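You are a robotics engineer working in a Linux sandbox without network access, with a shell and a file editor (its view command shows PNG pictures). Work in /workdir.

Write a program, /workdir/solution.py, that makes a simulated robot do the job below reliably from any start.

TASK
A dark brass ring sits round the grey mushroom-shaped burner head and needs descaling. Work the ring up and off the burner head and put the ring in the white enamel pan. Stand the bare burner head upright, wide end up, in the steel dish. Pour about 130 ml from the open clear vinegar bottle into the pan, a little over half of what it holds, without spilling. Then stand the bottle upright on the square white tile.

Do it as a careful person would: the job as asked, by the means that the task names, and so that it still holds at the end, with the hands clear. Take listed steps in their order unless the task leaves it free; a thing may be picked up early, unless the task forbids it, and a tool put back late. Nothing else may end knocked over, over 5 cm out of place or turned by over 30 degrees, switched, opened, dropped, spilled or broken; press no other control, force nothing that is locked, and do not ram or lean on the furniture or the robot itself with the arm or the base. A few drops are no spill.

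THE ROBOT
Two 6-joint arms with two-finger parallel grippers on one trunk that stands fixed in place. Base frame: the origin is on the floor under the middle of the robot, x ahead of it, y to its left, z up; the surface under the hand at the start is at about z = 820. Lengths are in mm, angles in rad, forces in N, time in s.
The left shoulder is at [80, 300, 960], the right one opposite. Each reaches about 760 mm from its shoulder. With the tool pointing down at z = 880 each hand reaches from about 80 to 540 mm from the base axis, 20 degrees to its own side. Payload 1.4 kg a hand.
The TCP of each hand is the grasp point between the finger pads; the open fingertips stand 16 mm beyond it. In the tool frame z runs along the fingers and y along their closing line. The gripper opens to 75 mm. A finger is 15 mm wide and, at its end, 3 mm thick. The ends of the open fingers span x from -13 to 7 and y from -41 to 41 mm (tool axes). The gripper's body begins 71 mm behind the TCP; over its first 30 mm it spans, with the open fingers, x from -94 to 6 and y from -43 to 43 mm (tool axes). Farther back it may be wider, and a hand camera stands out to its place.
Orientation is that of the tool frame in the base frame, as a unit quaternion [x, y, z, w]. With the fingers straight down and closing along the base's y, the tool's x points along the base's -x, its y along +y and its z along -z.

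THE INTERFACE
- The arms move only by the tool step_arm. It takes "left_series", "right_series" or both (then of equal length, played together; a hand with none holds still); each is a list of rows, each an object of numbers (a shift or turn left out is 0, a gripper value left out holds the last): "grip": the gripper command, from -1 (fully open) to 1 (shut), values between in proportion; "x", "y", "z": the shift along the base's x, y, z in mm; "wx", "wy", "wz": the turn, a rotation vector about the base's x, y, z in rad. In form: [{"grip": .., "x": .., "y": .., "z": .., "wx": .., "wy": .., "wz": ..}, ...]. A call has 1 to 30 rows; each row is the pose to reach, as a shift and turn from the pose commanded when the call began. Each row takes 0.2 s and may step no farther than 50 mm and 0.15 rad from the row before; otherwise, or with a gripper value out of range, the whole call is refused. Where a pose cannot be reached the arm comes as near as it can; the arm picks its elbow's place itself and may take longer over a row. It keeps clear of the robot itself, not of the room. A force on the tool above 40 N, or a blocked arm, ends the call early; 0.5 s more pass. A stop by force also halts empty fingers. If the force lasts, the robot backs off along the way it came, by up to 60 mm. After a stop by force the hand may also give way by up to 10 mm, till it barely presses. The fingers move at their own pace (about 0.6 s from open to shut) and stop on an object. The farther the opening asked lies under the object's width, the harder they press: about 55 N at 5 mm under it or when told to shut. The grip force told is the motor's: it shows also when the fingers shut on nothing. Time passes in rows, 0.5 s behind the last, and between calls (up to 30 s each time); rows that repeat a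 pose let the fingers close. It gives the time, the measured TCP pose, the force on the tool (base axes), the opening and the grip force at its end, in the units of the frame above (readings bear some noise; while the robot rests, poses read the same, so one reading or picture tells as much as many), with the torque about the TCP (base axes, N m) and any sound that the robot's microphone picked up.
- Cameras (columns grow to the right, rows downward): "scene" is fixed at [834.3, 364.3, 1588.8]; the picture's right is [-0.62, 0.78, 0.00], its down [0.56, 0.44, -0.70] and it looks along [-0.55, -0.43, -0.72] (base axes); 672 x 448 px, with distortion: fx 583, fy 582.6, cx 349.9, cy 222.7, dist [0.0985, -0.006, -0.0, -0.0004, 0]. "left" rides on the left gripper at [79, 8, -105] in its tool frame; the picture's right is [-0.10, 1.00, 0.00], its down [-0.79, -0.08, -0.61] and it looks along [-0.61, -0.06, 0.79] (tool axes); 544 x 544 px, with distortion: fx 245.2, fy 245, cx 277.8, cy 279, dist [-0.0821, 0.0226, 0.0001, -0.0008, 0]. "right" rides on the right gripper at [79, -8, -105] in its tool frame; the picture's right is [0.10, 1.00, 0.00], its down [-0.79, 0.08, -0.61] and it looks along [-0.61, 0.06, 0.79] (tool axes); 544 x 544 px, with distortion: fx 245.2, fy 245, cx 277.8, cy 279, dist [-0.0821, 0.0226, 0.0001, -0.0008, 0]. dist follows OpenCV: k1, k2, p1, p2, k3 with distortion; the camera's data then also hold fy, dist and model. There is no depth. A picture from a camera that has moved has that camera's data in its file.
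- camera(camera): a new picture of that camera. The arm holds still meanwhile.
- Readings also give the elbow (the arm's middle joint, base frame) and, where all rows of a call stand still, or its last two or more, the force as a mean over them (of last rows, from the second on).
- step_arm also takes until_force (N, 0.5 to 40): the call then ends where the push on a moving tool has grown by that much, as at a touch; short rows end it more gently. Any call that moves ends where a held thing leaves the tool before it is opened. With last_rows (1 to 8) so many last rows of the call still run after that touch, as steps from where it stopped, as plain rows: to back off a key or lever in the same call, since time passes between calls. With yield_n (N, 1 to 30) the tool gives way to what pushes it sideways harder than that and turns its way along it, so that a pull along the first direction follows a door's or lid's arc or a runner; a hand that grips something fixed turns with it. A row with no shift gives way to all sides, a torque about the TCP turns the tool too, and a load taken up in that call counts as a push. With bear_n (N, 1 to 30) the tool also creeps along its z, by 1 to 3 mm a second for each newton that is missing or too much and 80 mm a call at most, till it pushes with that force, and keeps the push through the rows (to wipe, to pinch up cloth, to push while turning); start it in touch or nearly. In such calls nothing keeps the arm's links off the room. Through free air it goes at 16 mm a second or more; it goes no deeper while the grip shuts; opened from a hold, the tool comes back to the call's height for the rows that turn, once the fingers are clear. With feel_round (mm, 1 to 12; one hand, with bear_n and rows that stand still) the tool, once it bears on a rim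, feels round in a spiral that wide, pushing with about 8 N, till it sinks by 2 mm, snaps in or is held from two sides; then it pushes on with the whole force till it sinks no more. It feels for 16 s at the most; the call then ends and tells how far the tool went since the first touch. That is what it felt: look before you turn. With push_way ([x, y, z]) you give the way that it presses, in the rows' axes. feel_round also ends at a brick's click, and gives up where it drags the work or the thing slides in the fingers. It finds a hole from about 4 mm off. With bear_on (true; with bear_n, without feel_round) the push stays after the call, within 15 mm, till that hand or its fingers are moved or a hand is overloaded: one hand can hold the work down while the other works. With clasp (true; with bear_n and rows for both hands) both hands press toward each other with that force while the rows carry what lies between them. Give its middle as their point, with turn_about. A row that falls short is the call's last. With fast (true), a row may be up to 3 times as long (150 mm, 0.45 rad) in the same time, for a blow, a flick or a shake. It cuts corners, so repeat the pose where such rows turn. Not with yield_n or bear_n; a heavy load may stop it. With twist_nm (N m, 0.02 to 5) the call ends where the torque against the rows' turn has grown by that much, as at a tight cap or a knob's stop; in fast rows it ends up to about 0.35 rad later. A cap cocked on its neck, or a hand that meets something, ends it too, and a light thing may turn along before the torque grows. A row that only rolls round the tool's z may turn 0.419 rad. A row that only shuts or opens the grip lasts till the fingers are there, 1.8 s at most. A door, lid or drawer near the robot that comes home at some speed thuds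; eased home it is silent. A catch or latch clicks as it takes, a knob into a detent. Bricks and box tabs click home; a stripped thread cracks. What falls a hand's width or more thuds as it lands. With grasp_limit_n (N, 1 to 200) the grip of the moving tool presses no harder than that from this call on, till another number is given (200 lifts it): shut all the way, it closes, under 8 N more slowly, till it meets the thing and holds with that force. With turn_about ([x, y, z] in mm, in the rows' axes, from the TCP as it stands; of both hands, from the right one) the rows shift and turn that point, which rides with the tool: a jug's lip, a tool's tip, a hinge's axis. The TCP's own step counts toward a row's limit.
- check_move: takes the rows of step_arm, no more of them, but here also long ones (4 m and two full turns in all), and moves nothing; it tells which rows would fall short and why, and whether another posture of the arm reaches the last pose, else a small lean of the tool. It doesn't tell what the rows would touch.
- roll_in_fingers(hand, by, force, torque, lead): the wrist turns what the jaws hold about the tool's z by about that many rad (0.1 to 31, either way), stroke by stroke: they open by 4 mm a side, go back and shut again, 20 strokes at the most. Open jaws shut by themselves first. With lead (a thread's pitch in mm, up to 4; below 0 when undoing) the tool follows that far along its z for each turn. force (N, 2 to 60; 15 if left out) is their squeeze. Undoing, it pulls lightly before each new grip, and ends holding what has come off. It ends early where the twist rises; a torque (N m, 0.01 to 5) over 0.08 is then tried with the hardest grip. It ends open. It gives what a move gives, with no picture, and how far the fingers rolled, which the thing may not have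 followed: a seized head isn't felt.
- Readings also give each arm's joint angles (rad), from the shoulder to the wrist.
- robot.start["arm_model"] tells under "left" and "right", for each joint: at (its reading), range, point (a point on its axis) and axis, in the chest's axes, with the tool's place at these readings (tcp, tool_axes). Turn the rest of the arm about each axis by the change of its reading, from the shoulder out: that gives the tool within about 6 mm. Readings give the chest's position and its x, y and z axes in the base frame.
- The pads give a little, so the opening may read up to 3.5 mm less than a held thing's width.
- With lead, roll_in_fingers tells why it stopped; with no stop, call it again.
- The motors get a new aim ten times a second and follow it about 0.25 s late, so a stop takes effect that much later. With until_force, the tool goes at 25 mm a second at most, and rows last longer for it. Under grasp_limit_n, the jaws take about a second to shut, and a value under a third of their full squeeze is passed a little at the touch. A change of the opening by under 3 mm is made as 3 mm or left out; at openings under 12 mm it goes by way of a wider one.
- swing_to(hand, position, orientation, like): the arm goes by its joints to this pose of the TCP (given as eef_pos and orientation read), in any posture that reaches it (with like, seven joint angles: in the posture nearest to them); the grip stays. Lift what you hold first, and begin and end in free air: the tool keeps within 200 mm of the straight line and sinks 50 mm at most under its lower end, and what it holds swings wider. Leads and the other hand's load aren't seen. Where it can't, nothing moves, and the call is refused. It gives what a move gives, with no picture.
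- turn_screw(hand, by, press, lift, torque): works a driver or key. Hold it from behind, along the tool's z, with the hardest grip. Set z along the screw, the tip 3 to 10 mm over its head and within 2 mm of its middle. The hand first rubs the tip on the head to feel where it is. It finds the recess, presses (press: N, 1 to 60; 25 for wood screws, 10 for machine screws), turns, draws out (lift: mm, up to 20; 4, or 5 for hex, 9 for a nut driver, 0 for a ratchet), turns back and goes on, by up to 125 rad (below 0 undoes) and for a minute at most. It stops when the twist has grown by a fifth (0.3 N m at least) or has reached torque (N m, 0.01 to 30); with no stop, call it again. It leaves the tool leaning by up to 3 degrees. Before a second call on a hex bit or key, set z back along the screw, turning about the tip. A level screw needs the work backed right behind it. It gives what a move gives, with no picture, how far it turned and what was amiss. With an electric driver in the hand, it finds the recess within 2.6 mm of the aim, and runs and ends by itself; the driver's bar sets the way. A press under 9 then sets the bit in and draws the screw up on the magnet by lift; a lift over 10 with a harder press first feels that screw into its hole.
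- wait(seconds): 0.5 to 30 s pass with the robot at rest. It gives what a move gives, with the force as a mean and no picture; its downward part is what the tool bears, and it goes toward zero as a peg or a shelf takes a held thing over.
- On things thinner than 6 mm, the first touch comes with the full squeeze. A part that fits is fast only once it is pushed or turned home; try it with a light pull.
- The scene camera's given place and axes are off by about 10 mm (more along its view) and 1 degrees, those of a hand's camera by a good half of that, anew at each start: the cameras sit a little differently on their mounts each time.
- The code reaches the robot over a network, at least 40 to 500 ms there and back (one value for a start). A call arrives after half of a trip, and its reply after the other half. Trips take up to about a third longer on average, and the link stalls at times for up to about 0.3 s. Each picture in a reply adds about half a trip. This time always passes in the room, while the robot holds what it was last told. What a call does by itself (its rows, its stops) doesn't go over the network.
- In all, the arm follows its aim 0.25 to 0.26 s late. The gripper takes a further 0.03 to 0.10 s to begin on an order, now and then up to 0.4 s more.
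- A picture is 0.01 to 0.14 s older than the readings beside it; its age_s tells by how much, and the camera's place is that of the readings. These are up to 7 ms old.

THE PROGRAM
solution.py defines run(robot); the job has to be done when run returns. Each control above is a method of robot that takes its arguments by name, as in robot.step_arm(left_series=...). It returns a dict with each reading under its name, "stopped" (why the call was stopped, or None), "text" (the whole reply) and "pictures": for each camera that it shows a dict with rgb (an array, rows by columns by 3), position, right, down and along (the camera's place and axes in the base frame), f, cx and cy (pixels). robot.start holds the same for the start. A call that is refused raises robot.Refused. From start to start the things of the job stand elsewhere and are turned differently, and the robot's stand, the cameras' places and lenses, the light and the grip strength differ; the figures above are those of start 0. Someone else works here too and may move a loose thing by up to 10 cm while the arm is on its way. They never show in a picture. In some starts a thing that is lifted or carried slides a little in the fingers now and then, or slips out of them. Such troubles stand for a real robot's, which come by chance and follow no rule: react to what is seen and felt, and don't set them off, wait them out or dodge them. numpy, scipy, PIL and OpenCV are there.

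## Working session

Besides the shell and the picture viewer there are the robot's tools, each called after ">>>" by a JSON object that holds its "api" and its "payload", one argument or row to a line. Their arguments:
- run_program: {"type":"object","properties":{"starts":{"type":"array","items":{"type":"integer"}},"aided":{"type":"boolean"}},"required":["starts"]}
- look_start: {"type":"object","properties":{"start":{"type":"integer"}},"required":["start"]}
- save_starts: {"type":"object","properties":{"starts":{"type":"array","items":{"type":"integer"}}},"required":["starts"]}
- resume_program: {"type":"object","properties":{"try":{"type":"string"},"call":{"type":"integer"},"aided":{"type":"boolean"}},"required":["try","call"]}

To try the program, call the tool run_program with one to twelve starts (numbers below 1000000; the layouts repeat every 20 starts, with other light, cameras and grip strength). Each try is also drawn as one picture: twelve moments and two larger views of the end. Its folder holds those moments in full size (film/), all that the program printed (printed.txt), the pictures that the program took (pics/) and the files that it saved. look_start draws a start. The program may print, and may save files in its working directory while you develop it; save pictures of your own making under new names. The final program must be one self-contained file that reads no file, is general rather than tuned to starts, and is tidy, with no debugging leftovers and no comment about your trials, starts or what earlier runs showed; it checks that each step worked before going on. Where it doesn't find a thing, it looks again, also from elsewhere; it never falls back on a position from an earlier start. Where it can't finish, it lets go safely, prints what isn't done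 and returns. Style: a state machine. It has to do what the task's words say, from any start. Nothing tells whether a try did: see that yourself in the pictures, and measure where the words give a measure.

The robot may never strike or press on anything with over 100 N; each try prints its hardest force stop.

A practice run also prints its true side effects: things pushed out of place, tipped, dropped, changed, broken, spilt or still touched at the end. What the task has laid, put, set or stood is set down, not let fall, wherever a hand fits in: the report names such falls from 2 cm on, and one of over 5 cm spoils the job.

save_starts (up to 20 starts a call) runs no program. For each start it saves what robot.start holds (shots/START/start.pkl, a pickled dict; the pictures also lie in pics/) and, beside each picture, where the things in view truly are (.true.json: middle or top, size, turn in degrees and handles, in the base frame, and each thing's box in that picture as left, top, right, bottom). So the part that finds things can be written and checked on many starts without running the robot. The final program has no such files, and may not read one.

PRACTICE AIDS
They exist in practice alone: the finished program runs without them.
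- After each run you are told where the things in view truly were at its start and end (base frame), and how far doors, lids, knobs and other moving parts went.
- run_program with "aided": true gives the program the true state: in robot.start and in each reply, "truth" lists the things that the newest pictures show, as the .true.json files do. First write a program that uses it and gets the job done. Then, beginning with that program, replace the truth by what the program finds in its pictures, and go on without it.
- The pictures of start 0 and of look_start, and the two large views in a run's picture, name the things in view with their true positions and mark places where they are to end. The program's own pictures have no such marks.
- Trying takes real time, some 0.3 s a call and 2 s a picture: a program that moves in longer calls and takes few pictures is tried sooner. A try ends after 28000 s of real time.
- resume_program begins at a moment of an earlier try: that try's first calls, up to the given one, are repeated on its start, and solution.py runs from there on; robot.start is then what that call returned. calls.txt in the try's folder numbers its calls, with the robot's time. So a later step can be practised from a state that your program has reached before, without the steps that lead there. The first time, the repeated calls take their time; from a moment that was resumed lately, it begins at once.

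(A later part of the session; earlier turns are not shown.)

View /workdir/v/plan.png

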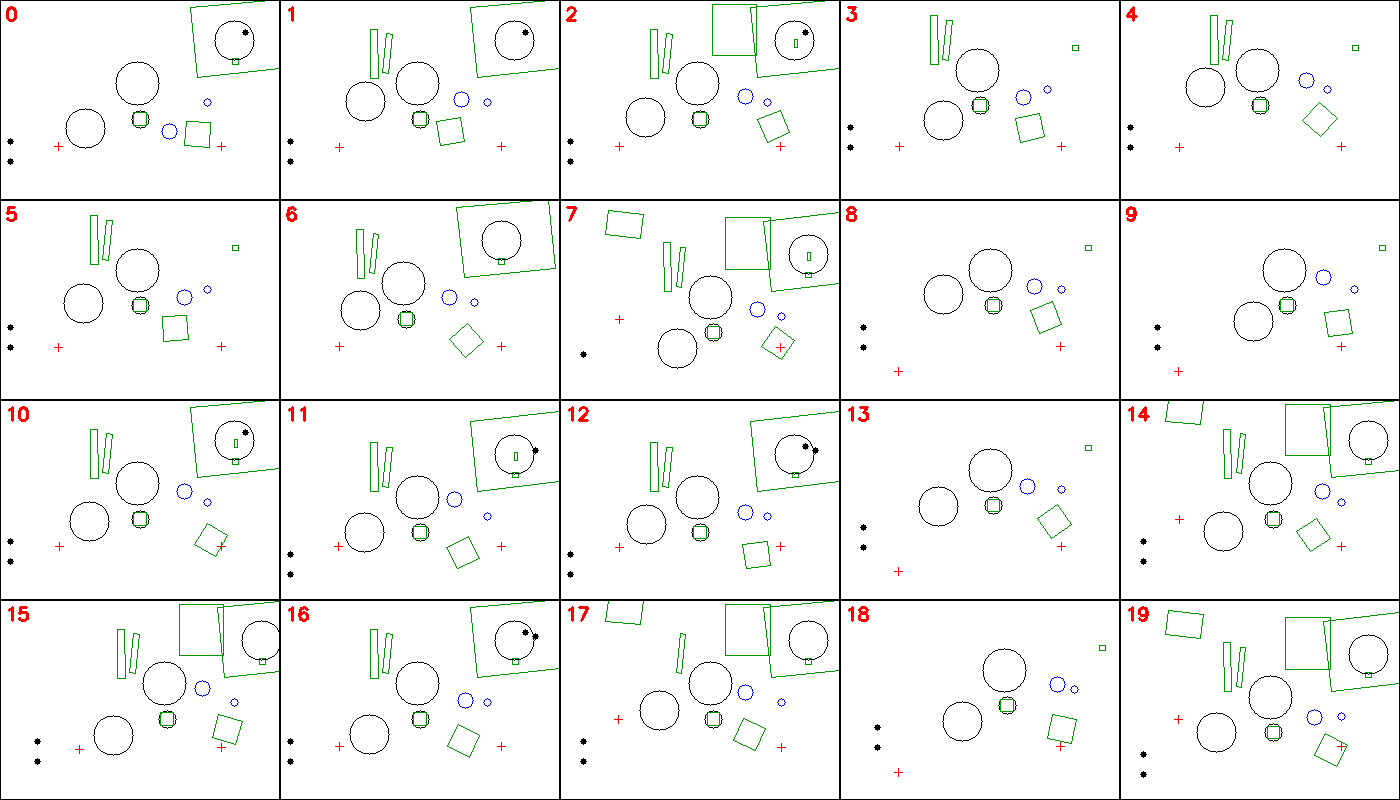

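View /workdir/v/screst.png

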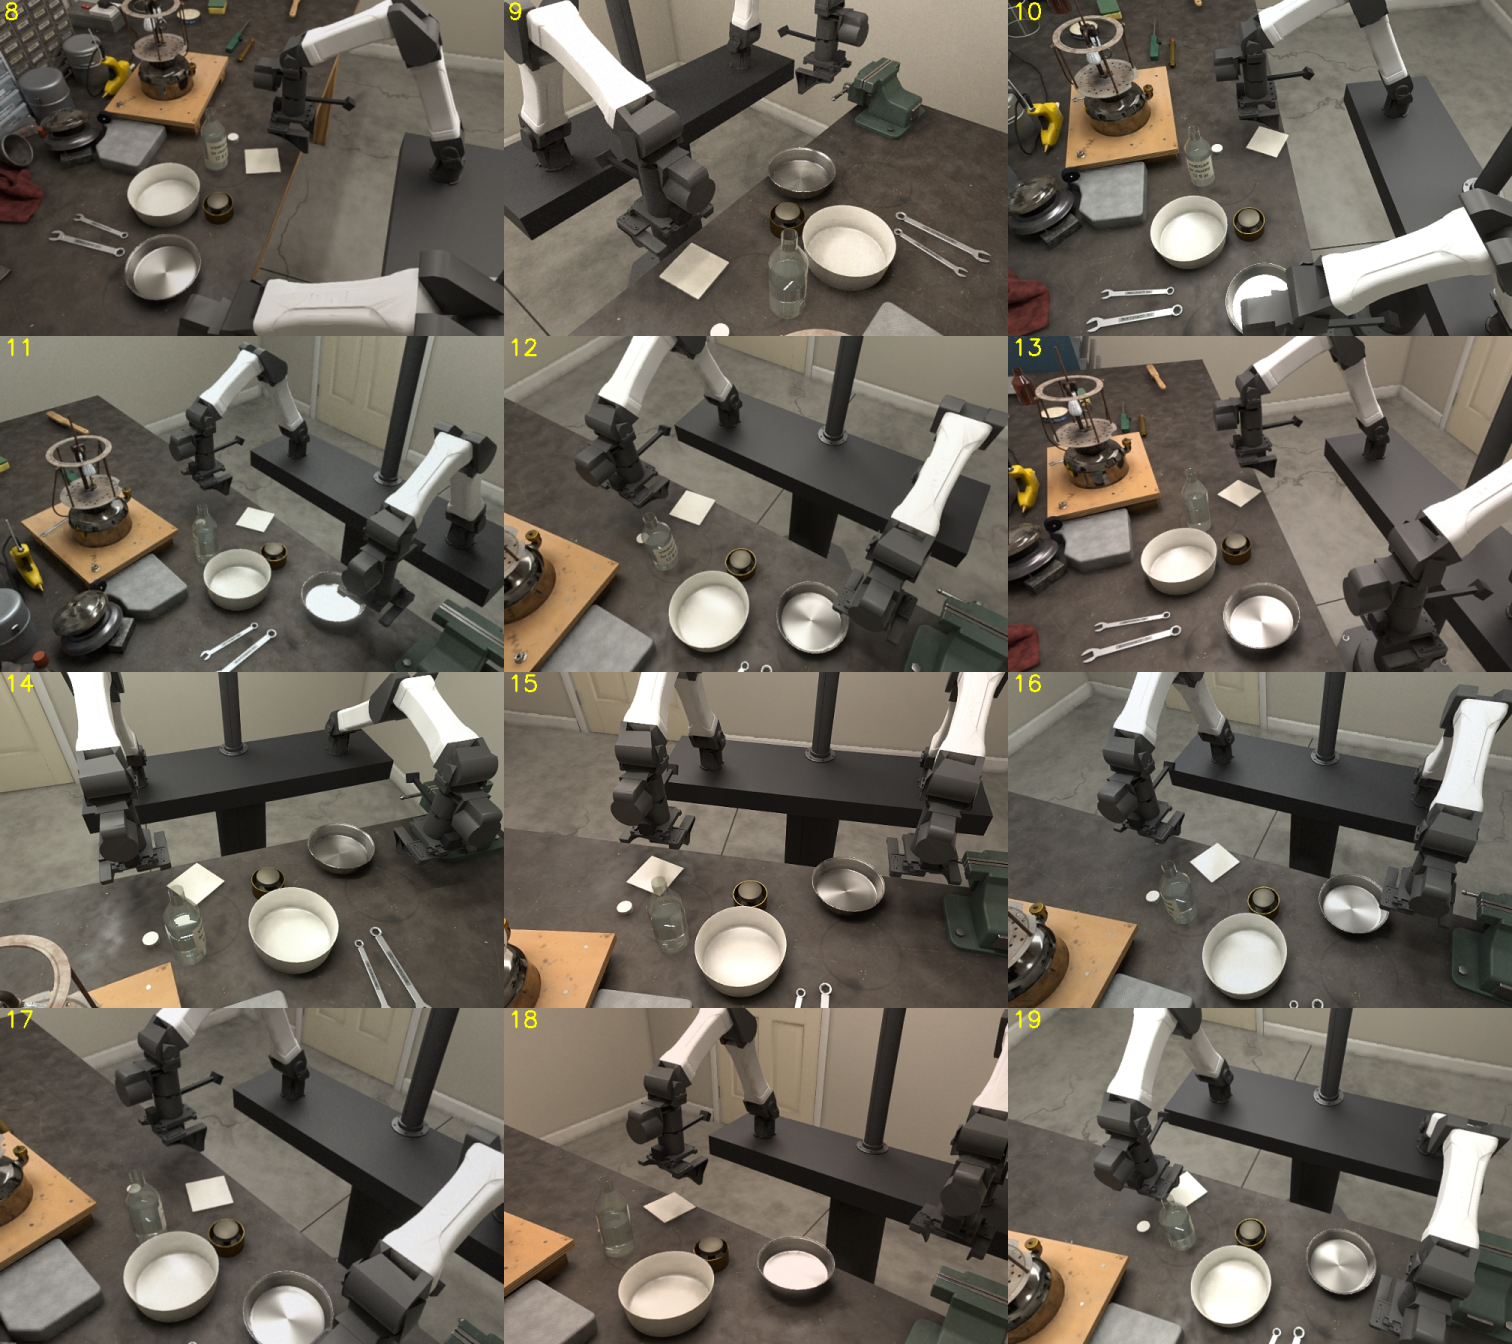

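```bash
cd /workdir
cat > kin.py <<'E'
import numpy as np
from scipy.spatial.transform import Rotation as Rot
class Arm:
    def __init__(s,m,chest=(0,0,960)):
        k=[i for i,a in enumerate(m['axis']) if np.linalg.norm(a)>.5]
        s.k=k
        s.at=np.array(m['at'])[k]; s.rng=np.array(m['range'])[k]
        s.pt=np.array(m['point'])[k]+chest; s.ax=np.array(m['axis'])[k]; s.ax/=np.linalg.norm(s.ax,axis=1)[:,None]
        s.tcp=np.array(m['tcp'])+chest; s.R=Rot.from_matrix(np.array(m['tool_axes']).T).as_matrix()
    def fk(s,q,full=False):
        R=np.eye(3);t=np.zeros(3);P=[];A=[]
        for i in range(6):
            p=R@s.pt[i]+t;a=R@s.ax[i];P.append(p);A.append(a)
            Q=Rot.from_rotvec(a*(q[i]-s.at[i])).as_matrix()
            R=Q@R;t=Q@(t-p)+p
        if full: return R@s.tcp+t,R@s.R,np.array(P),np.array(A)
        return R@s.tcp+t,R@s.R
    def ik(s,p,R,q=None,n=60):
        q=s.at.copy() if q is None else q.copy()
        for _ in range(n):
            p0,R0,P,A=s.fk(q,True)
            e=np.r_[p-p0,200*Rot.from_matrix(R@R0.T).as_rotvec()]
            if np.linalg.norm(e)<.05:break
            J=np.vstack([np.cross(A,p0-P).T,200*A.T])
            dq=J.T@np.linalg.solve(J@J.T+100*np.eye(6),e)
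            dq*=min(1,.4/np.abs(dq).max())
            q=np.clip(q+dq,s.rng[:,0],s.rng[:,1])
        return q,np.linalg.norm(e)
def toolR(az,pitch,roll=0):
    """fingers point at azimuth az, pitch below the horizontal; camera underneath for roll 0"""
    z=np.array([np.cos(az)*np.cos(pitch),np.sin(az)*np.cos(pitch),-np.sin(pitch)])
    y=np.array([-np.sin(az),np.cos(az),0]);x=np.cross(y,z)
    return np.c_[x,y,z]@Rot.from_rotvec([0,0,roll]).as_matrix()
if __name__=='__main__':
    import pickle
    d=pickle.load(open('shots/0/start.pkl','rb'))
    a=Arm(d['arm_model']['right'])
    for z in (840,900,960,1020):
      for pit in (90,75,60,45,30,15,0):
        ok=[]
        for r in range(200,800,10):
            q,e=a.ik(np.array([60+r,-300,z]),toolR(0,np.radians(pit)))
            if e<1: ok.append(r)
        print(z,pit,ok[:1],ok[-1:])
E
python3 kin.py
python3 -c "
import pickle,cv2,numpy as np,json
ims=[]
for s in [0,1,2,3,4,6,14,15]:
    d=pickle.load(open(f'shots/{s}/start.pkl','rb'))
    im=d['pictures']['scene']['rgb'][:,:,::-1]
    t=[t for t in json.load(open(f'shots/{s}/pics/000_scene.true.json'))['things'] if 'collar' in t['name']][0]
    b=t['box'];c=((b[0]+b[2])//2,(b[1]+b[3])//2)
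    x=im[c[1]-35:c[1]+35,c[0]-35:c[0]+35]
    ims.append((255*(cv2.resize(x,None,fx=4,fy=4,interpolation=cv2.INTER_CUBIC)/255)**.6).astype(np.uint8))
cv2.imwrite('v/a.png',np.vstack([np.hstack(ims[:4]),np.hstack(ims[4:])]))
"
```

```text
840 90 [200] [470]
840 75 [200] [540]
840 60 [200] [600]
840 45 [200] [670]
840 30 [290] [720]
840 15 [360] [750]
840 0 [540] [770]
900 90 [200] [450]
900 75 [200] [520]
900 60 [200] [590]
900 45 [200] [650]
900 30 [200] [710]
900 15 [320] [750]
900 0 [470] [770]
960 90 [200] [400]
960 75 [200] [490]
960 60 [200] [560]
960 45 [200] [630]
960 30 [200] [690]
960 15 [210] [740]
960 0 [340] [770]
1020 90 [200] [310]
1020 75 [200] [440]
1020 60 [200] [530]
1020 45 [200] [600]
1020 30 [200] [670]
1020 15 [200] [730]
1020 0 [230] [760]
```

View /workdir/v/a.png

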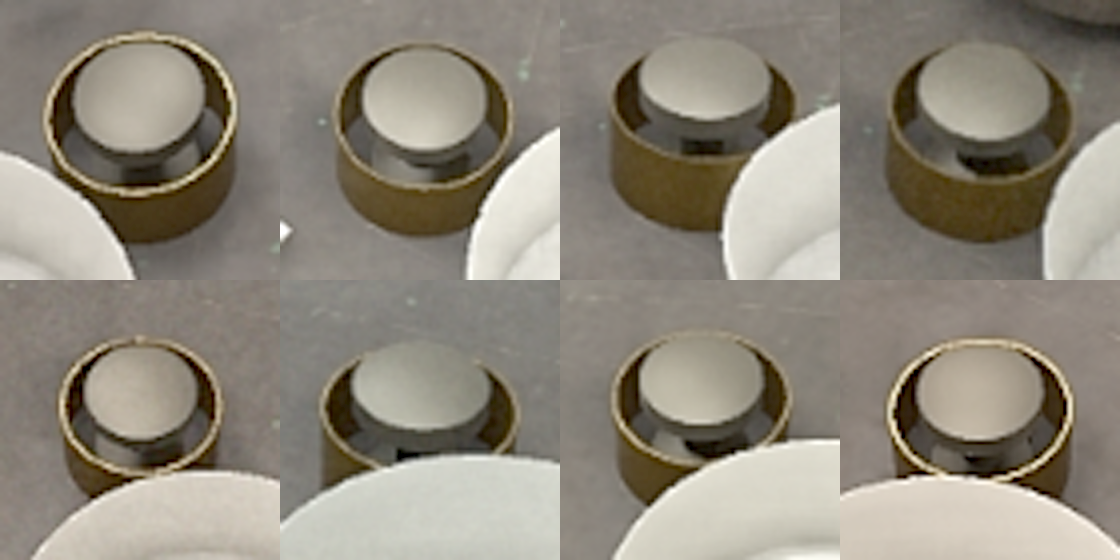

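```bash
cd /workdir; cat > dev.py <<'E'
import numpy as np, pickle
from scipy.spatial.transform import Rotation as Rot
from kin import *
np.set_printoptions(precision=1,suppress=True,linewidth=160)
class Dev:
    def __init__(s,robot):
        s.r=robot;s.last=robot.start;s.log=[];s.truth={}
        s.note(robot.start)
    def note(s,rep):
        if 'left_eef_pos' in rep: s.last=rep
        t=rep.get('truth')
        if t:
            if isinstance(t,dict): t=t.get('things',[])
            for x in t: s.truth[x['name']]=x
        return rep
    def pose(s,h): return np.array(s.last[h+'_eef_pos']),Rot.from_quat(s.last[h+'_orientation']).as_matrix()
    def T(s,n): return np.array(s.truth[n]['centre'],float)
    def move(s,h,p,R=None,grip=None,step=30,astep=.1,**kw):
        p0,R0=s.pose(h); R=R0 if R is None else R
        d=np.array(p)-p0; w=Rot.from_matrix(R@R0.T).as_rotvec()
        n=int(min(30,max(1,np.ceil(np.linalg.norm(d)/step),np.ceil(np.linalg.norm(w)/astep))))
        rows=[]
        for i in range(1,n+1):
            f=i/n;r=dict(zip(['x','y','z','wx','wy','wz'],map(float,np.r_[d*f,w*f])))
            if grip is not None:r['grip']=grip
            rows.append(r)
        rep=s.note(s.r.step_arm(**{h+'_series':rows},**kw))
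        p1,R1=s.pose(h)
        print(h,'->',np.array(p,float),'err',p1-p,np.degrees(Rot.from_matrix(R1@R.T).as_rotvec()),'F',rep[h+'_force'],'w',rep[h+'_grip_width'],'t',rep['clock'],rep['stopped'] or '')
        return rep
    def grip(s,h,g,**kw):
        rep=s.note(s.r.step_arm(**{h+'_series':[{'grip':g}]*2},**kw))
        print(h,'grip',g,rep[h+'_grip_width'],rep[h+'_grasp_force'],rep[h+'_force'],rep['stopped'] or '')
        return rep
    def pic(s,c,tag=''):
        rep=s.note(s.r.camera(camera=c)); s.log.append((tag,c,rep,dict(s.last,pictures=None))); return rep
    def save(s): pickle.dump(s.log,open('log.pkl','wb'))
BASE={'left':np.array([60,300.]),'right':np.array([60,-300.])}
def azim(h,p): d=np.array(p[:2])-BASE[h]; return np.arctan2(d[1],d[0])
E
cat > solution.py <<'E'
import sys; sys.path.insert(0,'/workdir')
from dev import *
def run(robot):
    d=Dev(robot)
    print(robot.start['truth'])
    b=d.T('brass collar'); bt=d.T('vinegar bottle')
    h='right'
    p,R=d.pose(h)
    rep=d.move(h,p+[-30,0,60])
    print(rep['text']); print(rep.keys(), rep['pictures'].keys())
    az=azim(h,bt)
    for back,z,pit in [(150,930,45),(100,920,20),(60,910,10)]:
        R=toolR(az,np.radians(pit)); t=np.r_[bt[:2]-back*np.array([np.cos(az),np.sin(az)]),z]
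        d.move(h,t,R);d.move(h,t,R);rep=d.pic(h)
    print(rep['text']); print(rep.keys(),rep['truth'])
    d.move(h,p+[-30,0,60],toolR(0,1.2))
    h='left'
    p,R=d.pose(h)
    d.move(h,p+[-30,0,80])
    az=azim(h,b)
    for back,z,pit in [(120,980,75),(60,930,60),(60,900,45),(30,900,45)]:
        R=toolR(az,np.radians(pit)); t=np.r_[b[:2]-back*np.array([np.cos(az),np.sin(az)]),z]
        d.move(h,t,R);d.move(h,t,R);d.pic(h)
    d.pic('scene')
    d.save()
E
```

```text
(no output)
```

>>> {"api": "run_program", "payload": {
  "starts": [1],
  "aided": true
}}

```text
start 1: the program ran to its end; ended at 24 s after 25 calls; force stops 0; side effects: none; picture: runs/002_start1/film.png
truly, at the start (base frame, mm): brass collar middle [500.0, 0.0, 837.0], turned -90.0 degrees; enamel soaking pan middle [630.0, 10.0, 848.0], turned -90.0 degrees; stove burner head middle [500.0, 0.0, 845.0], turned -90.0 degrees; steel parts dish middle [564.0, 201.0, 841.0], turned 173.0 degrees; vinegar bottle middle [571.0, -153.0, 907.0], turned 160.0 degrees; glue drip tile middle [453.0, -113.0, 823.0], turned 99.0 degrees; vinegar bottle cap middle [560.0, -250.0, 827.0], turned -90.0 degrees; vice jaw middle [418.0, 480.0, 890.0], slid to 0.0 (shut 0.0, open 80.0); vice screw bar middle [343.0, 480.0, 866.0], turned to 0.0 degrees (shut 0.0, open 200.0); half-inch spanner middle [742.0, 170.0, 823.0], turned 1.0 degrees; three-eighths spanner middle [742.0, 120.0, 823.0], turned -6.0 degrees; pressure lantern middle [790.0, -350.0, 1052.0], turned -90.0 degrees; plywood work stand middle [800.0, -369.0, 852.0], turned -84.0 degrees; lantern bail middle [820.0, -392.0, 1003.0], turned to -0.0 degrees (shut 0.0, open 160.0)
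truly, at the end (base frame, mm): brass collar middle [500.0, 0.0, 837.0], turned -90.0 degrees; enamel soaking pan middle [630.0, 10.0, 848.0], turned -90.0 degrees; stove burner head middle [500.0, 0.0, 845.0], turned -90.0 degrees; steel parts dish middle [564.0, 201.0, 841.0], turned 173.0 degrees; vinegar bottle middle [571.0, -153.0, 907.0], turned 160.0 degrees; glue drip tile middle [453.0, -113.0, 823.0], turned 99.0 degrees; vinegar bottle cap middle [560.0, -250.0, 827.0], turned -90.0 degrees; three-eighths spanner middle [742.0, 120.0, 823.0], turned -6.0 degrees; half-inch spanner middle [742.0, 170.0, 823.0], turned 1.0 degrees; hard foam pad middle [830.0, -128.0, 840.0], turned -90.0 degrees; pressure lantern middle [790.0, -350.0, 1052.0], turned -90.0 degrees; looped generator tube middle [780.0, -354.0, 1069.0], turned -90.0 degrees; plywood work stand middle [800.0, -369.0, 852.0], turned -84.0 degrees
truly, parts that move: vice jaw slides from 0 (shut) to 80 (open) mm: 0 at the start, 0 to 0 on the way, 0 at the end; vice screw bar turns from 0 (shut) to 200 (open) degrees: 0 at the start, 0 to 0 on the way, 0 at the end; lantern bail turns from 0 (shut) to 160 (open) degrees: -0 at the start, -0 to -0 on the way, -0 at the end
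: [560.0, -250.0, 827.0], 'size': [30.0, 30.0, 14.0], 'yaw': -90.0, 'tilt': 0, 'foot_top_z': [820.0, 834.0]}, {'name': 'vice jaw', 'centre': [418.0, 480.0, 890.0], 'moves': 'slides', 'axis': [-1.0, 0.0, 0.0], 'now': 0.0, 'shut_open': [0.0, 80.0]}, {'name': 'vice screw bar', 'centre': [343.0, 480.0, 866.0], 'handles': [[341.0, 480.0, 866.0]], 'moves': 'turns', 'axis': [-1.0, 0.0, 0.0], 'pivot': [359.0, 480.0, 866.0], 'now': 0.0, 'shut_open': [0.0, 200.0]}, {'name': 'filler cap', 'centre': [713.0, -353.0, 968.0], 'size': [22.0, 22.0, 18.0], 'yaw': -90.0, 'tilt': 0, 'foot_top_z': [959.0, 977.0]}, {'name': 'hard foam pad', 'centre': [830.0, -128.0, 840.0], 'size': [165.0, 190.0, 40.0], 'yaw': -90.0, 'tilt': 0, 'foot_top_z': [820.0, 860.0]}, {'name': 'pressure lantern', 'centre': [790.0, -350.0, 1052.0], 'size': [151.0, 171.0, 334.0], 'yaw': -90.0, 'tilt': 0, 'foot_top_z': [885.0, 1219.0]}, {'name': 'plywood work stand', 'centre': [800.0, -369.0, 852.0], 'size': [340.0, 260.0, 65.0], 'yaw': -84.0, 'tilt': 0, 'foot_top_z': [820.0, 885.0]}, {'name': 'hood nut', 'centre': [881.0, -222.0, 890.0], 'size': [19.0, 18.0, 10.0], 'yaw': -90.0, 'tilt': 0, 'foot_top_z': [885.0, 895.0]}, {'name': 'looped generator tube', 'centre': [780.0, -354.0, 1069.0], 'size': [11.0, 30.0, 100.0], 'yaw': -90.0, 'tilt': 0, 'foot_top_z': [1019.0, 1119.0]}, {'name': 'lantern mantle', 'centre': [801.0, -326.0, 1089.0], 'size': [33.0, 26.0, 36.0], 'yaw': -90.0, 'tilt': 180, 'foot_top_z': [1071.0, 1107.0]}]
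right -> [ 368.2 -303.   944.5] err [1.9 2.3 0.8] [ 0.4 -1.  -0. ] F [-3.8, 1.0, -2.6] w 75.0 t 12.3 
left -> [363.8 299.4 970.9] err [-1.4  0.1 -5.7] [-0.1  0.8  0. ] F [0.3, -0.5, -2.4] w 75.0 t 13.6 
left -> [400.9  67.6 980. ] err [-1.7  1.3  7.7] [-0.9 -0.5  0.3] F [-7.8, 6.3, -4.8] w 75.0 t 15.9 
left -> [400.9  67.6 980. ] err [ 0.4  0.3 -0.4] [0.1 0.1 0.2] F [0.0, 2.1, -0.6] w 75.0 t 16.8 
left -> [450.4  33.8 930. ] err [ 2.6 -1.2  3. ] [-0.  -0.2 -0. ] F [-2.3, 1.2, 0.0] w 75.0 t 18.2 
left -> [450.4  33.8 930. ] err [-0.9  0.3 -3.5] [ 0.2  0.2 -0.1] F [2.4, -1.0, 1.0] w 75.0 t 19.1 
left -> [450.4  33.8 900. ] err [ 0.8 -0.6 -5.4] [ 0.6  0.6 -0.1] F [5.0, -2.2, -0.5] w 75.0 t 20.5 
left -> [450.4  33.8 900. ] err [-0.  -0.  -0.7] [ 0.1 -0.1 -0. ] F [5.3, -3.2, -1.8] w 75.0 t 21.4 
left -> [475.2  16.9 900. ] err [-0.4  0.7  7.9] [-0.8 -1.2 -0. ] F [-4.8, 3.1, -1.2] w 75.0 t 22.6 
left -> [475.2  16.9 900. ] err [-0.2 -0.6  0. ] [ 0.3  0.1 -0. ] F [-4.9, 3.8, -0.7] w 75.0 t 23.4
```

```bash
cd /workdir; ls runs/002_start1 runs/002_start1/pics | head -70; cut -c1-420 runs/002_start1/printed.txt | sed -n 2,34p; cat runs/002_start1/calls.txt | head -8 | cut -c1-200
```

```text
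runs/002_start1:
calls.txt
film
film.png
log.pkl
pics
printed.txt
solution.py

runs/002_start1/pics:
000_left.json
000_left.png
000_right.json
000_right.png
000_scene.json
000_scene.png
004_right.json
004_right.png
008_right.json
008_right.png
011_right.json
011_right.png
017_left.json
017_left.png
021_left.json
021_left.png
024_left.json
024_left.png
028_left.json
028_left.png
029_scene.json
029_scene.png
right -> [ 368.2 -303.   944.5] err [-1.8 -0.2 -5.5] [ 0.   0.9 -0. ] F [1.0, 0.2, -2.5] w 75.0 t 1.2 
clock: 1.2
left_eef_pos: [393.8, 299.4, 890.9]
left_orientation: [0.005, 1.0, 0.004, -0.007]
left_force: [0.4, 0.6, -0.1]
left_torque: [-0.02, 0.0, 0.02]
left_grip_width: 75.0
left_grasp_force: 0.1
left_joint angles: [0.005, 0.463, 0.0, 1.613, 1.08, 1.578, -0.005]
left_elbow: [198.0, 298.9, 1195.8]
right_eef_pos: [366.4, -303.2, 939.0]
right_orientation: [0.0, 1.0, -0.004, -0.006]
right_force: [1.0, 0.2, -2.5]
right_torque: [0.02, -0.02, 0.01]
right_grip_width: 75.0
right_grasp_force: 0.0
right_joint angles: [-0.005, 0.321, 0.0, 1.616, 1.218, 1.58, -0.003]
right_elbow: [162.9, -300.1, 1210.8]
right joints allow a turn about the tool's z of: [2.094, -2.094]
chest position: [0.0, 0.1, 960.1]
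chest axes: [[1.0, 0.0, 0.0], [0.0, 1.0, 0.0], [0.0, 0.0, 1.0]]
dict_keys(['stopped', 'text', 'clock', 'left_eef_pos', 'left_orientation', 'left_force', 'left_torque', 'left_grip_width', 'left_grasp_force', 'left_joint angles', 'left_elbow', 'right_eef_pos', 'right_orientation', 'right_force', 'right_torque', 'right_grip_width', 'right_grasp_force', 'right_joint angles', 'right_elbow', "right joints allow a turn about the tool's z of", 'chest position', 'chest axes', 'truth', 'pi
right -> [ 426.8 -194.5  930. ] err [ 2.5 -1.5  3.2] [ 0.3 -0.4 -0.3] F [4.5, 1.4, 1.0] w 75.0 t 3.6 
right -> [ 426.8 -194.5  930. ] err [0.7 0.3 1.6] [ 0.1 -0.1  0. ] F [3.0, -0.7, 1.3] w 75.0 t 4.5 
right -> [ 474.9 -180.6  920. ] err [0.1 0.9 5. ] [-0.1 -0.4 -0. ] F [-1.0, -0.5, 3.7] w 75.0 t 6.3 
right -> [ 474.9 -180.6  920. ] err [ 0.1  0.6 -0.4] [-0.2 -0.3 -0.1] F [-0.4, -0.2, 2.9] w 75.0 t 7.2 
right -> [ 513.3 -169.6  910. ] err [-3.8  0.6 -2.9] [-0.2  0.6  0.4] F [-5.2, -1.4, 2.9] w 75.0 t 8.4 
right -> [ 513.3 -169.6  910. ] err [-0.5  0.1 -2.2] [0.1 0.3 0. ] F [-3.1, 0.2, 0.8] w 75.0 t 9.3 
taken
dict_keys(['stopped', 'text', 'taken', 'truth', 'pictures']) [{'name': 'brass collar', 'centre': [500.0, 0.0, 837.0], 'size': [70.0, 67.0, 35.0], 'yaw': -90.0, 'tilt': 0, 'foot_top_z': [820.0, 855.0]}, {'name': 'enamel soaking pan', 'centre': [630.0, 10.0, 848.0], 'size': [164.0, 160.0, 55.0], 'yaw': -90.0, 'tilt': 0, 'foot_top_z': [820.0, 875.0]}, {'name': 'stove burner head', 'centre': [500.0, 0.0, 845.0], 'size': 
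right -> [ 368.2 -303.   944.5] err [1.9 2.3 0.8] [ 0.4 -1.  -0. ] F [-3.8, 1.0, -2.6] w 75.0 t 12.3 
left -> [363.8 299.4 970.9] err [-1.4  0.1 -5.7] [-0.1  0.8  0. ] F [0.3, -0.5, -2.4] w 75.0 t 13.6 
left -> [400.9  67.6 980. ] err [-1.7  1.3  7.7] [-0.9 -0.5  0.3] F [-7.8, 6.3, -4.8] w 75.0 t 15.9 
1 1.2 s step_arm
2 3.6 s step_arm
3 4.5 s step_arm
4 4.6 s camera
5 6.3 s step_arm
6 7.2 s step_arm
7 7.3 s camera
8 8.4 s step_arm
```

```bash
cd /workdir; cat > mont.py <<'E'
import sys,cv2,numpy as np,os
# mont.py out cols scale gamma files...
out,cols,sc,g=sys.argv[1],int(sys.argv[2]),float(sys.argv[3]),float(sys.argv[4])
ims=[]
for f in sys.argv[5:]:
    crop=None
    if ':' in f: f,c=f.split(':');crop=list(map(int,c.split(',')))
    im=cv2.imread(f)
    if crop: im=im[crop[1]:crop[3],crop[0]:crop[2]]
    im=cv2.resize(im,None,fx=sc,fy=sc,interpolation=cv2.INTER_CUBIC if sc>1 else cv2.INTER_AREA)
    im=(255*(im/255.)**g).astype(np.uint8)
    cv2.putText(im,os.path.basename(f)[:-4],(3,14),0,.45,(0,255,255),1);ims.append(im)
H=max(i.shape[0] for i in ims);W=max(i.shape[1] for i in ims)
rows=-(-len(ims)//cols);M=np.zeros((H*rows,W*cols,3),np.uint8)
for k,i in enumerate(ims): M[k//cols*H:k//cols*H+i.shape[0],k%cols*W:k%cols*W+i.shape[1]]=i
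cv2.imwrite(out,M)
E
P=runs/002_start1/pics; python3 mont.py v/a.png 3 1 0.8 $P/004_right.png $P/008_right.png $P/011_right.png $P/017_left.png $P/021_left.png $P/028_left.png
```

```text
(no output)
```

View /workdir/v/a.png

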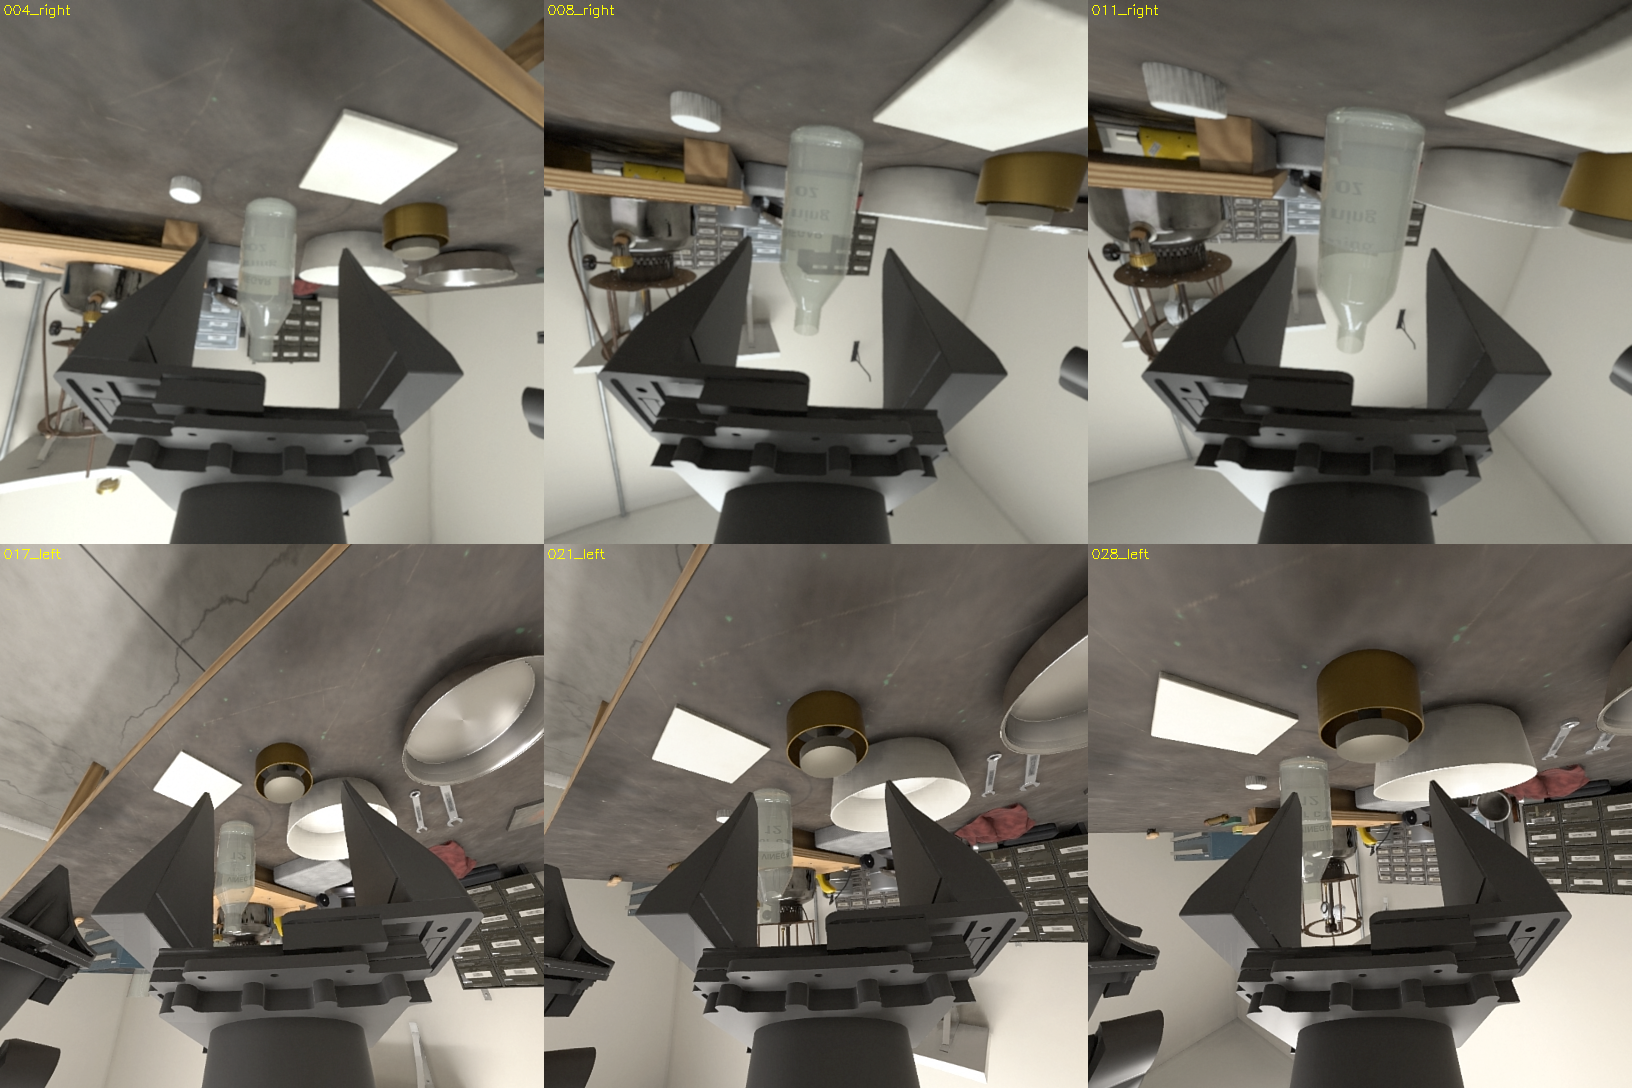

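```bash
cd /workdir; P=runs/002_start1/pics; python3 mont.py v/a.png 4 3.2 1.0 $P/004_right.png:210,180,330,380 $P/008_right.png:215,110,335,350 $P/011_right.png:225,100,345,360 $P/029_scene.png:270,270,390,430; grep -o "{'name': 'vinegar bottle',[^}]*}" runs/002_start1/printed.txt | head -1
```

```text
{'name': 'vinegar bottle', 'centre': [571.0, -153.0, 907.0], 'size': [62.0, 62.0, 175.0], 'yaw': 160.0, 'tilt': 0, 'foot_top_z': [820.0, 995.0]}
```

View /workdir/v/a.png

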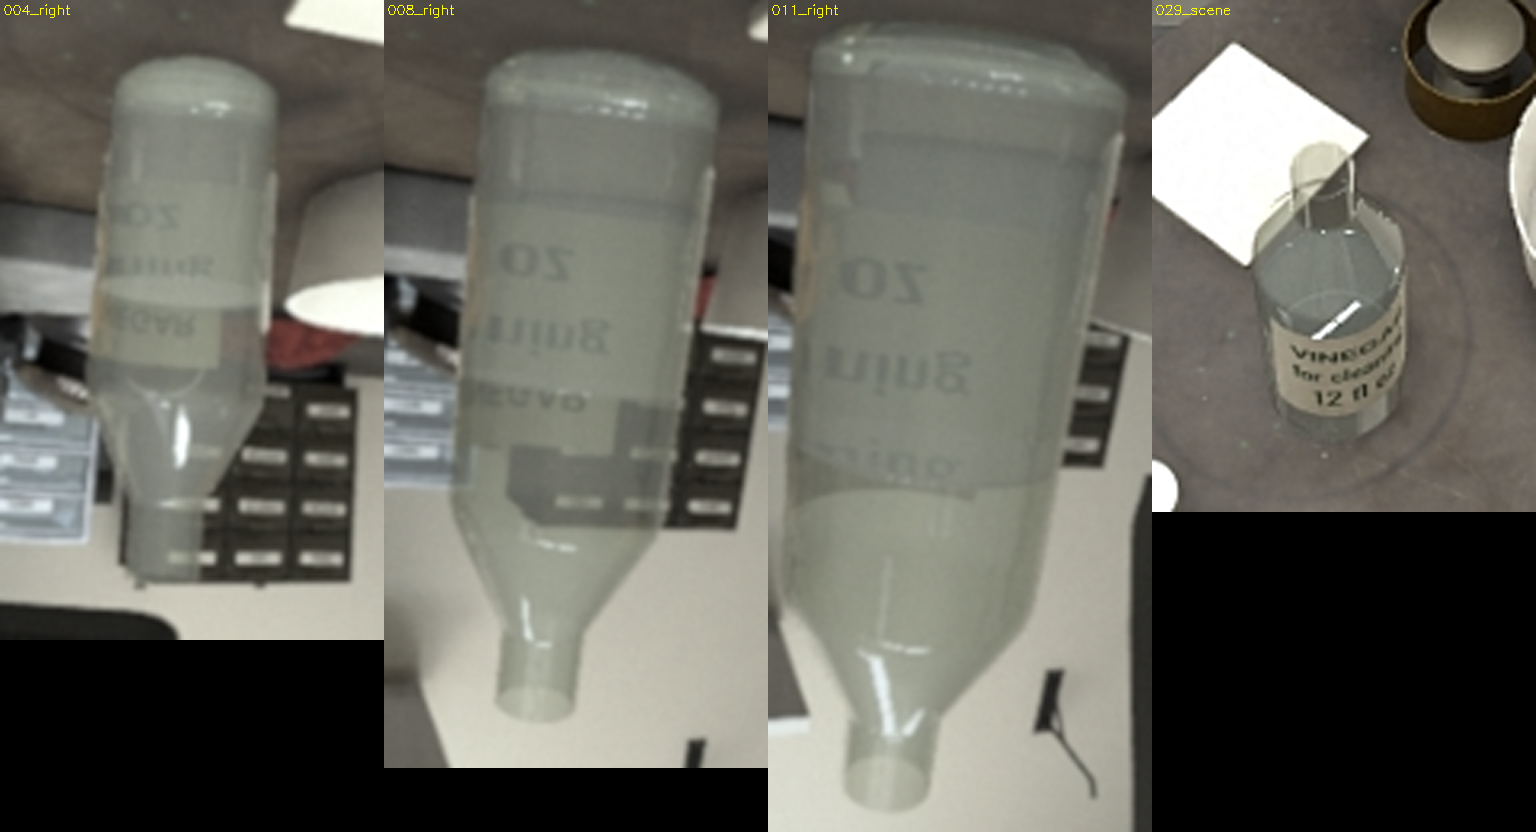

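```bash
cd /workdir; cat > solution.py <<'E'
import sys; sys.path.insert(0,'/workdir')
from dev import *
def run(robot):
    d=Dev(robot)
    b=d.T('brass collar'); bt=d.T('vinegar bottle'); pan=d.T('enamel soaking pan'); dish=d.T('steel parts dish'); tile=d.T('glue drip tile')
    def at(h,o,back,z,pit,two=True,**kw):
        az=azim(h,o);R=toolR(az,np.radians(pit)); t=np.r_[o[:2]-back*np.array([np.cos(az),np.sin(az)]),z]
        r=d.move(h,t,R,**kw)
        if two: r=d.move(h,t,R)
        return r
    def show(*n):
        for k in n: t=d.truth[k];print('   ',k,t['centre'],t['tilt'],t['foot_top_z'],[ (a,b) for a,b in t.items() if a not in('name','centre','size','yaw','tilt','foot_top_z')])
    for h in('left','right'):
        p,R=d.pose(h); d.move(h,p+[-30,0,70])
    h='left'
    at(h,b,70,920,45);at(h,b,65,850,45);d.pic(h,'pre ring')
    at(h,b,0,846,45,step=10);d.pic(h,'at ring');show('brass collar')
    d.grip(h,1,grasp_limit_n=25);d.pic(h,'grip ring');show('brass collar')
    at(h,b,0,925,45,step=10);d.pic(h,'lifted');show('brass collar','stove burner head')
    at(h,pan,15,925,45);d.pic(h,'over pan');show('brass collar')
    at(h,pan,15,848,45,two=False,step=8,until_force=6);d.pic(h,'in pan');show('brass collar')
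    d.grip(h,-1);show('brass collar')
    at(h,pan,30,925,45,step=15);d.pic(h,'out');show('brass collar')
    at(h,b,60,920,45);at(h,b,60,868,45);d.pic(h,'pre head')
    at(h,b,0,866,45,step=10);d.grip(h,1);d.pic(h,'head');show('stove burner head')
    at(h,b,0,935,45);d.pic(h,'head up');show('stove burner head')
    at(h,dish,0,935,45);d.pic(h,'over dish')
    at(h,dish,0,860,45,two=False,step=8,until_force=6);d.pic(h,'in dish');show('stove burner head')
    d.grip(h,-1);at(h,dish,30,950,45,step=15);d.pic(h,'out');show('stove burner head')
    at(h,pan,130,930,65);d.pic(h,'watch')
    h='right'
    at(h,bt,100,930,25);at(h,bt,60,905,20);d.pic(h,'pre bottle')
    at(h,bt,0,905,20,step=10);d.pic(h,'at bottle');d.grip(h,1);d.pic(h,'bottle');show('vinegar bottle')
    at(h,bt,0,960,20,step=10);d.pic(h,'up');show('vinegar bottle')
    az=azim(h,pan)-0.12;u=np.array([np.cos(az),np.sin(az),0]);v=np.array([-u[1],u[0],0]);R0=toolR(az,np.radians(20))
    def tilt(a,zm):
        Q=Rot.from_rotvec(-u*np.radians(a)).as_matrix()
        m=np.r_[pan[:2],zm]-25*v
        d.move(h,m-Q@[0,0,90],Q@R0,step=20,astep=.05)
    tilt(0,1070);tilt(30,1045);d.pic(h,'30');tilt(50,1005);d.pic(h,'50');tilt(60,985)
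    for a in (66,70,74,78,81,84,87,90):
        tilt(a,975-(a-66)*1.);rep=d.note(robot.wait(seconds=1));d.pic(h,str(a));d.pic('left',str(a));d.pic('scene',str(a));show('vinegar bottle')
        rep=d.note(robot.wait(seconds=3));print(rep['right_force'],rep['right_torque'],[l for l in rep['text'].split('\n') if 'sound' in l])
    tilt(60,985);tilt(30,1045);tilt(0,1070);d.pic(h,'after');d.pic('left','after')
    at(h,tile,0,960,20);d.pic(h,'over tile')
    at(h,tile,0,900,20,two=False,step=8,until_force=8);d.pic(h,'on tile');show('vinegar bottle')
    d.grip(h,-1);at(h,tile,70,925,20,step=15);d.pic(h,'end');show('vinegar bottle','enamel soaking pan')
    d.pic('scene')
    d.save()
E
```

```text
(no output)
```

>>> {"api": "run_program", "payload": {
  "starts": [1],
  "aided": true
}}

```text
start 1: the program ran to its end; ended at 144 s after 130 calls; force stops 0; side effects: stove burner was dropped, not set down; picture: runs/003_start1/film.png
truly, at the start (base frame, mm): brass collar middle [500.0, 0.0, 837.0], turned -90.0 degrees; enamel soaking pan middle [630.0, 10.0, 848.0], turned -90.0 degrees; stove burner head middle [500.0, 0.0, 845.0], turned -90.0 degrees; steel parts dish middle [564.0, 201.0, 841.0], turned 173.0 degrees; vinegar bottle middle [571.0, -153.0, 907.0], turned 160.0 degrees; glue drip tile middle [453.0, -113.0, 823.0], turned 99.0 degrees; vinegar bottle cap middle [560.0, -250.0, 827.0], turned -90.0 degrees; vice jaw middle [418.0, 480.0, 890.0], slid to 0.0 (shut 0.0, open 80.0); vice screw bar middle [343.0, 480.0, 866.0], turned to 0.0 degrees (shut 0.0, open 200.0); half-inch spanner middle [742.0, 170.0, 823.0], turned 1.0 degrees; three-eighths spanner middle [742.0, 120.0, 823.0], turned -6.0 degrees; pressure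 lantern middle [790.0, -350.0, 1052.0], turned -90.0 degrees; plywood work stand middle [800.0, -369.0, 852.0], turned -84.0 degrees; lantern bail middle [820.0, -392.0, 1003.0], turned to -0.0 degrees (shut 0.0, open 160.0)
truly, at the end (base frame, mm): brass collar middle [616.0, 8.0, 841.0], turned -94.0 degrees; enamel soaking pan middle [630.0, 10.0, 848.0], turned -90.0 degrees; stove burner head middle [554.0, 196.0, 859.0], turned -64.0 degrees; steel parts dish middle [564.0, 201.0, 841.0], turned 173.0 degrees; vinegar bottle middle [472.0, -134.0, 913.0], turned 165.0 degrees; glue drip tile middle [453.0, -113.0, 823.0], turned 99.0 degrees; vinegar bottle cap middle [560.0, -250.0, 827.0], turned -90.0 degrees; filler cap middle [713.0, -353.0, 968.0], turned -90.0 degrees; three-eighths spanner middle [742.0, 120.0, 823.0], turned -6.0 degrees; half-inch spanner middle [742.0, 170.0, 823.0], turned 1.0 degrees; hard foam pad middle [830.0, -128.0, 840.0], turned -90.0 degrees
truly, parts that move: vice jaw slides from 0 (shut) to 80 (open) mm: 0 at the start, 0 to 0 on the way, 0 at the end; vice screw bar turns from 0 (shut) to 200 (open) degrees: 0 at the start, 0 to 0 on the way, 0 at the end; lantern bail turns from 0 (shut) to 160 (open) degrees: -0 at the start, -0 to -0 on the way, -0 at the end; generator jam nut turns from 0 (shut) to 1440 (open) degrees: 0 at the start, 0 to 0 on the way, 0 at the end; left mantle holder turns from 0 (shut) to 8 (open) degrees: 0 at the start, 0 to 0 on the way, 0 at the end
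.2 
    vinegar bottle [675.0, -87.0, 933.0] 75 [869.0, 997.0] []
[0.6, 0.5, -0.8] [0.05, 0.11, 0.04] []
right -> [671.7 -95.  944.3] err [-0.2  0.4 -1.9] [-0.2  0.1  0.3] F [-6.0, -4.4, 0.5] w 61.1 t 91.4 
    vinegar bottle [676.0, -88.0, 932.0] 79 [874.0, 991.0] []
[-1.1, -0.9, -0.7] [0.06, 0.06, 0.03] []
right -> [672.  -95.8 945.9] err [ 0.2 -1.  -0.8] [ 0.2  0.2 -0. ] F [-1.7, -0.5, -0.1] w 61.1 t 98.1 
    vinegar bottle [676.0, -88.0, 934.0] 82 [879.0, 989.0] []
[-3.0, -1.2, -0.4] [0.02, 0.05, -0.02] []
right -> [672.3 -96.4 947.6] err [0.2 0.1 0.4] [-0.   0.3  0.2] F [-1.8, -1.6, -0.1] w 61.1 t 105.0 
    vinegar bottle [677.0, -88.0, 937.0] 85 [886.0, 987.0] []
[-2.0, -2.5, 0.2] [-0.02, 0.1, 0.01] []
right -> [672.4 -96.8 949.3] err [0.5 0.3 1.3] [ 0.  -0.6  0.2] F [-4.6, -1.8, 0.2] w 61.1 t 112.0 
    vinegar bottle [678.0, -88.0, 939.0] 89 [893.0, 984.0] []
[-2.9, -2.2, -0.1] [-0.02, 0.14, -0.03] []
right -> [672.5 -96.9 951. ] err [0.5 0.4 7.3] [ 0.2 -1.   0.3] F [-3.2, -1.6, -0.3] w 61.1 t 118.9 
    vinegar bottle [678.0, -88.0, 946.0] 92 [900.0, 992.0] []
[-2.5, -1.8, 0.0] [-0.01, 0.11, 0.02] []
right -> [668.  -85.7 940. ] err [ -3.1  -2.6 -14.4] [-1.1  1.1 -1.4] F [0.0, 0.6, -4.2] w 61.0 t 127.6 
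right -> [655.8 -55.1 967.1] err [-0.1  1.1 -2.1] [-0.3  0.7 -1.9] F [-0.3, 0.0, -4.3] w 61.0 t 130.4 
right -> [639.2 -13.2 980. ] err [-0.2  1.7 -0.8] [-0.5  0.3 -1.6] F [1.3, 1.5, -3.2] w 61.0 t 133.3 
right -> [ 453. -113.  960.] err [ 35.7 -20.   35.4] [  2.9  -6.  -10.3] F [0.9, -0.2, -1.1] w 61.0 t 136.3 stopped in row 8 (left hand): the arm was blocked (hand on the other arm); the commanded pose is now the measured one
right -> [ 453. -113.  960.] err [ 16.  -11.3  17.1] [ 1.1 -2.9 -4. ] F [5.5, -2.6, 1.3] w 61.0 t 137.6 
right -> [ 453. -113.  900.] err [ 12.5 -15.1  65.8] [ 0.8 -2.1 -4.4] F [-0.4, -1.6, -2.2] w 61.0 t 139.3 stopped in row 3 (right hand): the force on the tool changed by as much as was asked (hand on the other arm); the commanded pose now lies on the row's line, as far along as the tool got
    vinegar bottle [466.0, -134.0, 965.0] 2 [876.0, 1054.0] []
right grip -1 74.9 0.1 [0.7, -0.4, -0.9] 
right -> [ 389.8 -143.1  925. ] err [3.3 5.8 6.8] [ 0.9 -0.8  0.6] F [5.3, 0.8, 0.0] w 75.0 t 142.3 
right -> [ 389.8 -143.1  925. ] err [-1.1  3.   1.7] [-0.  -0.3  1.1] F [3.4, 2.2, -3.1] w 75.0 t 143.3 
    vinegar bottle [472.0, -134.0, 913.0] 0 [826.0, 1001.0] []
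    enamel soaking pan [630.0, 10.0, 848.0] 0 [820.0, 875.0] []
```

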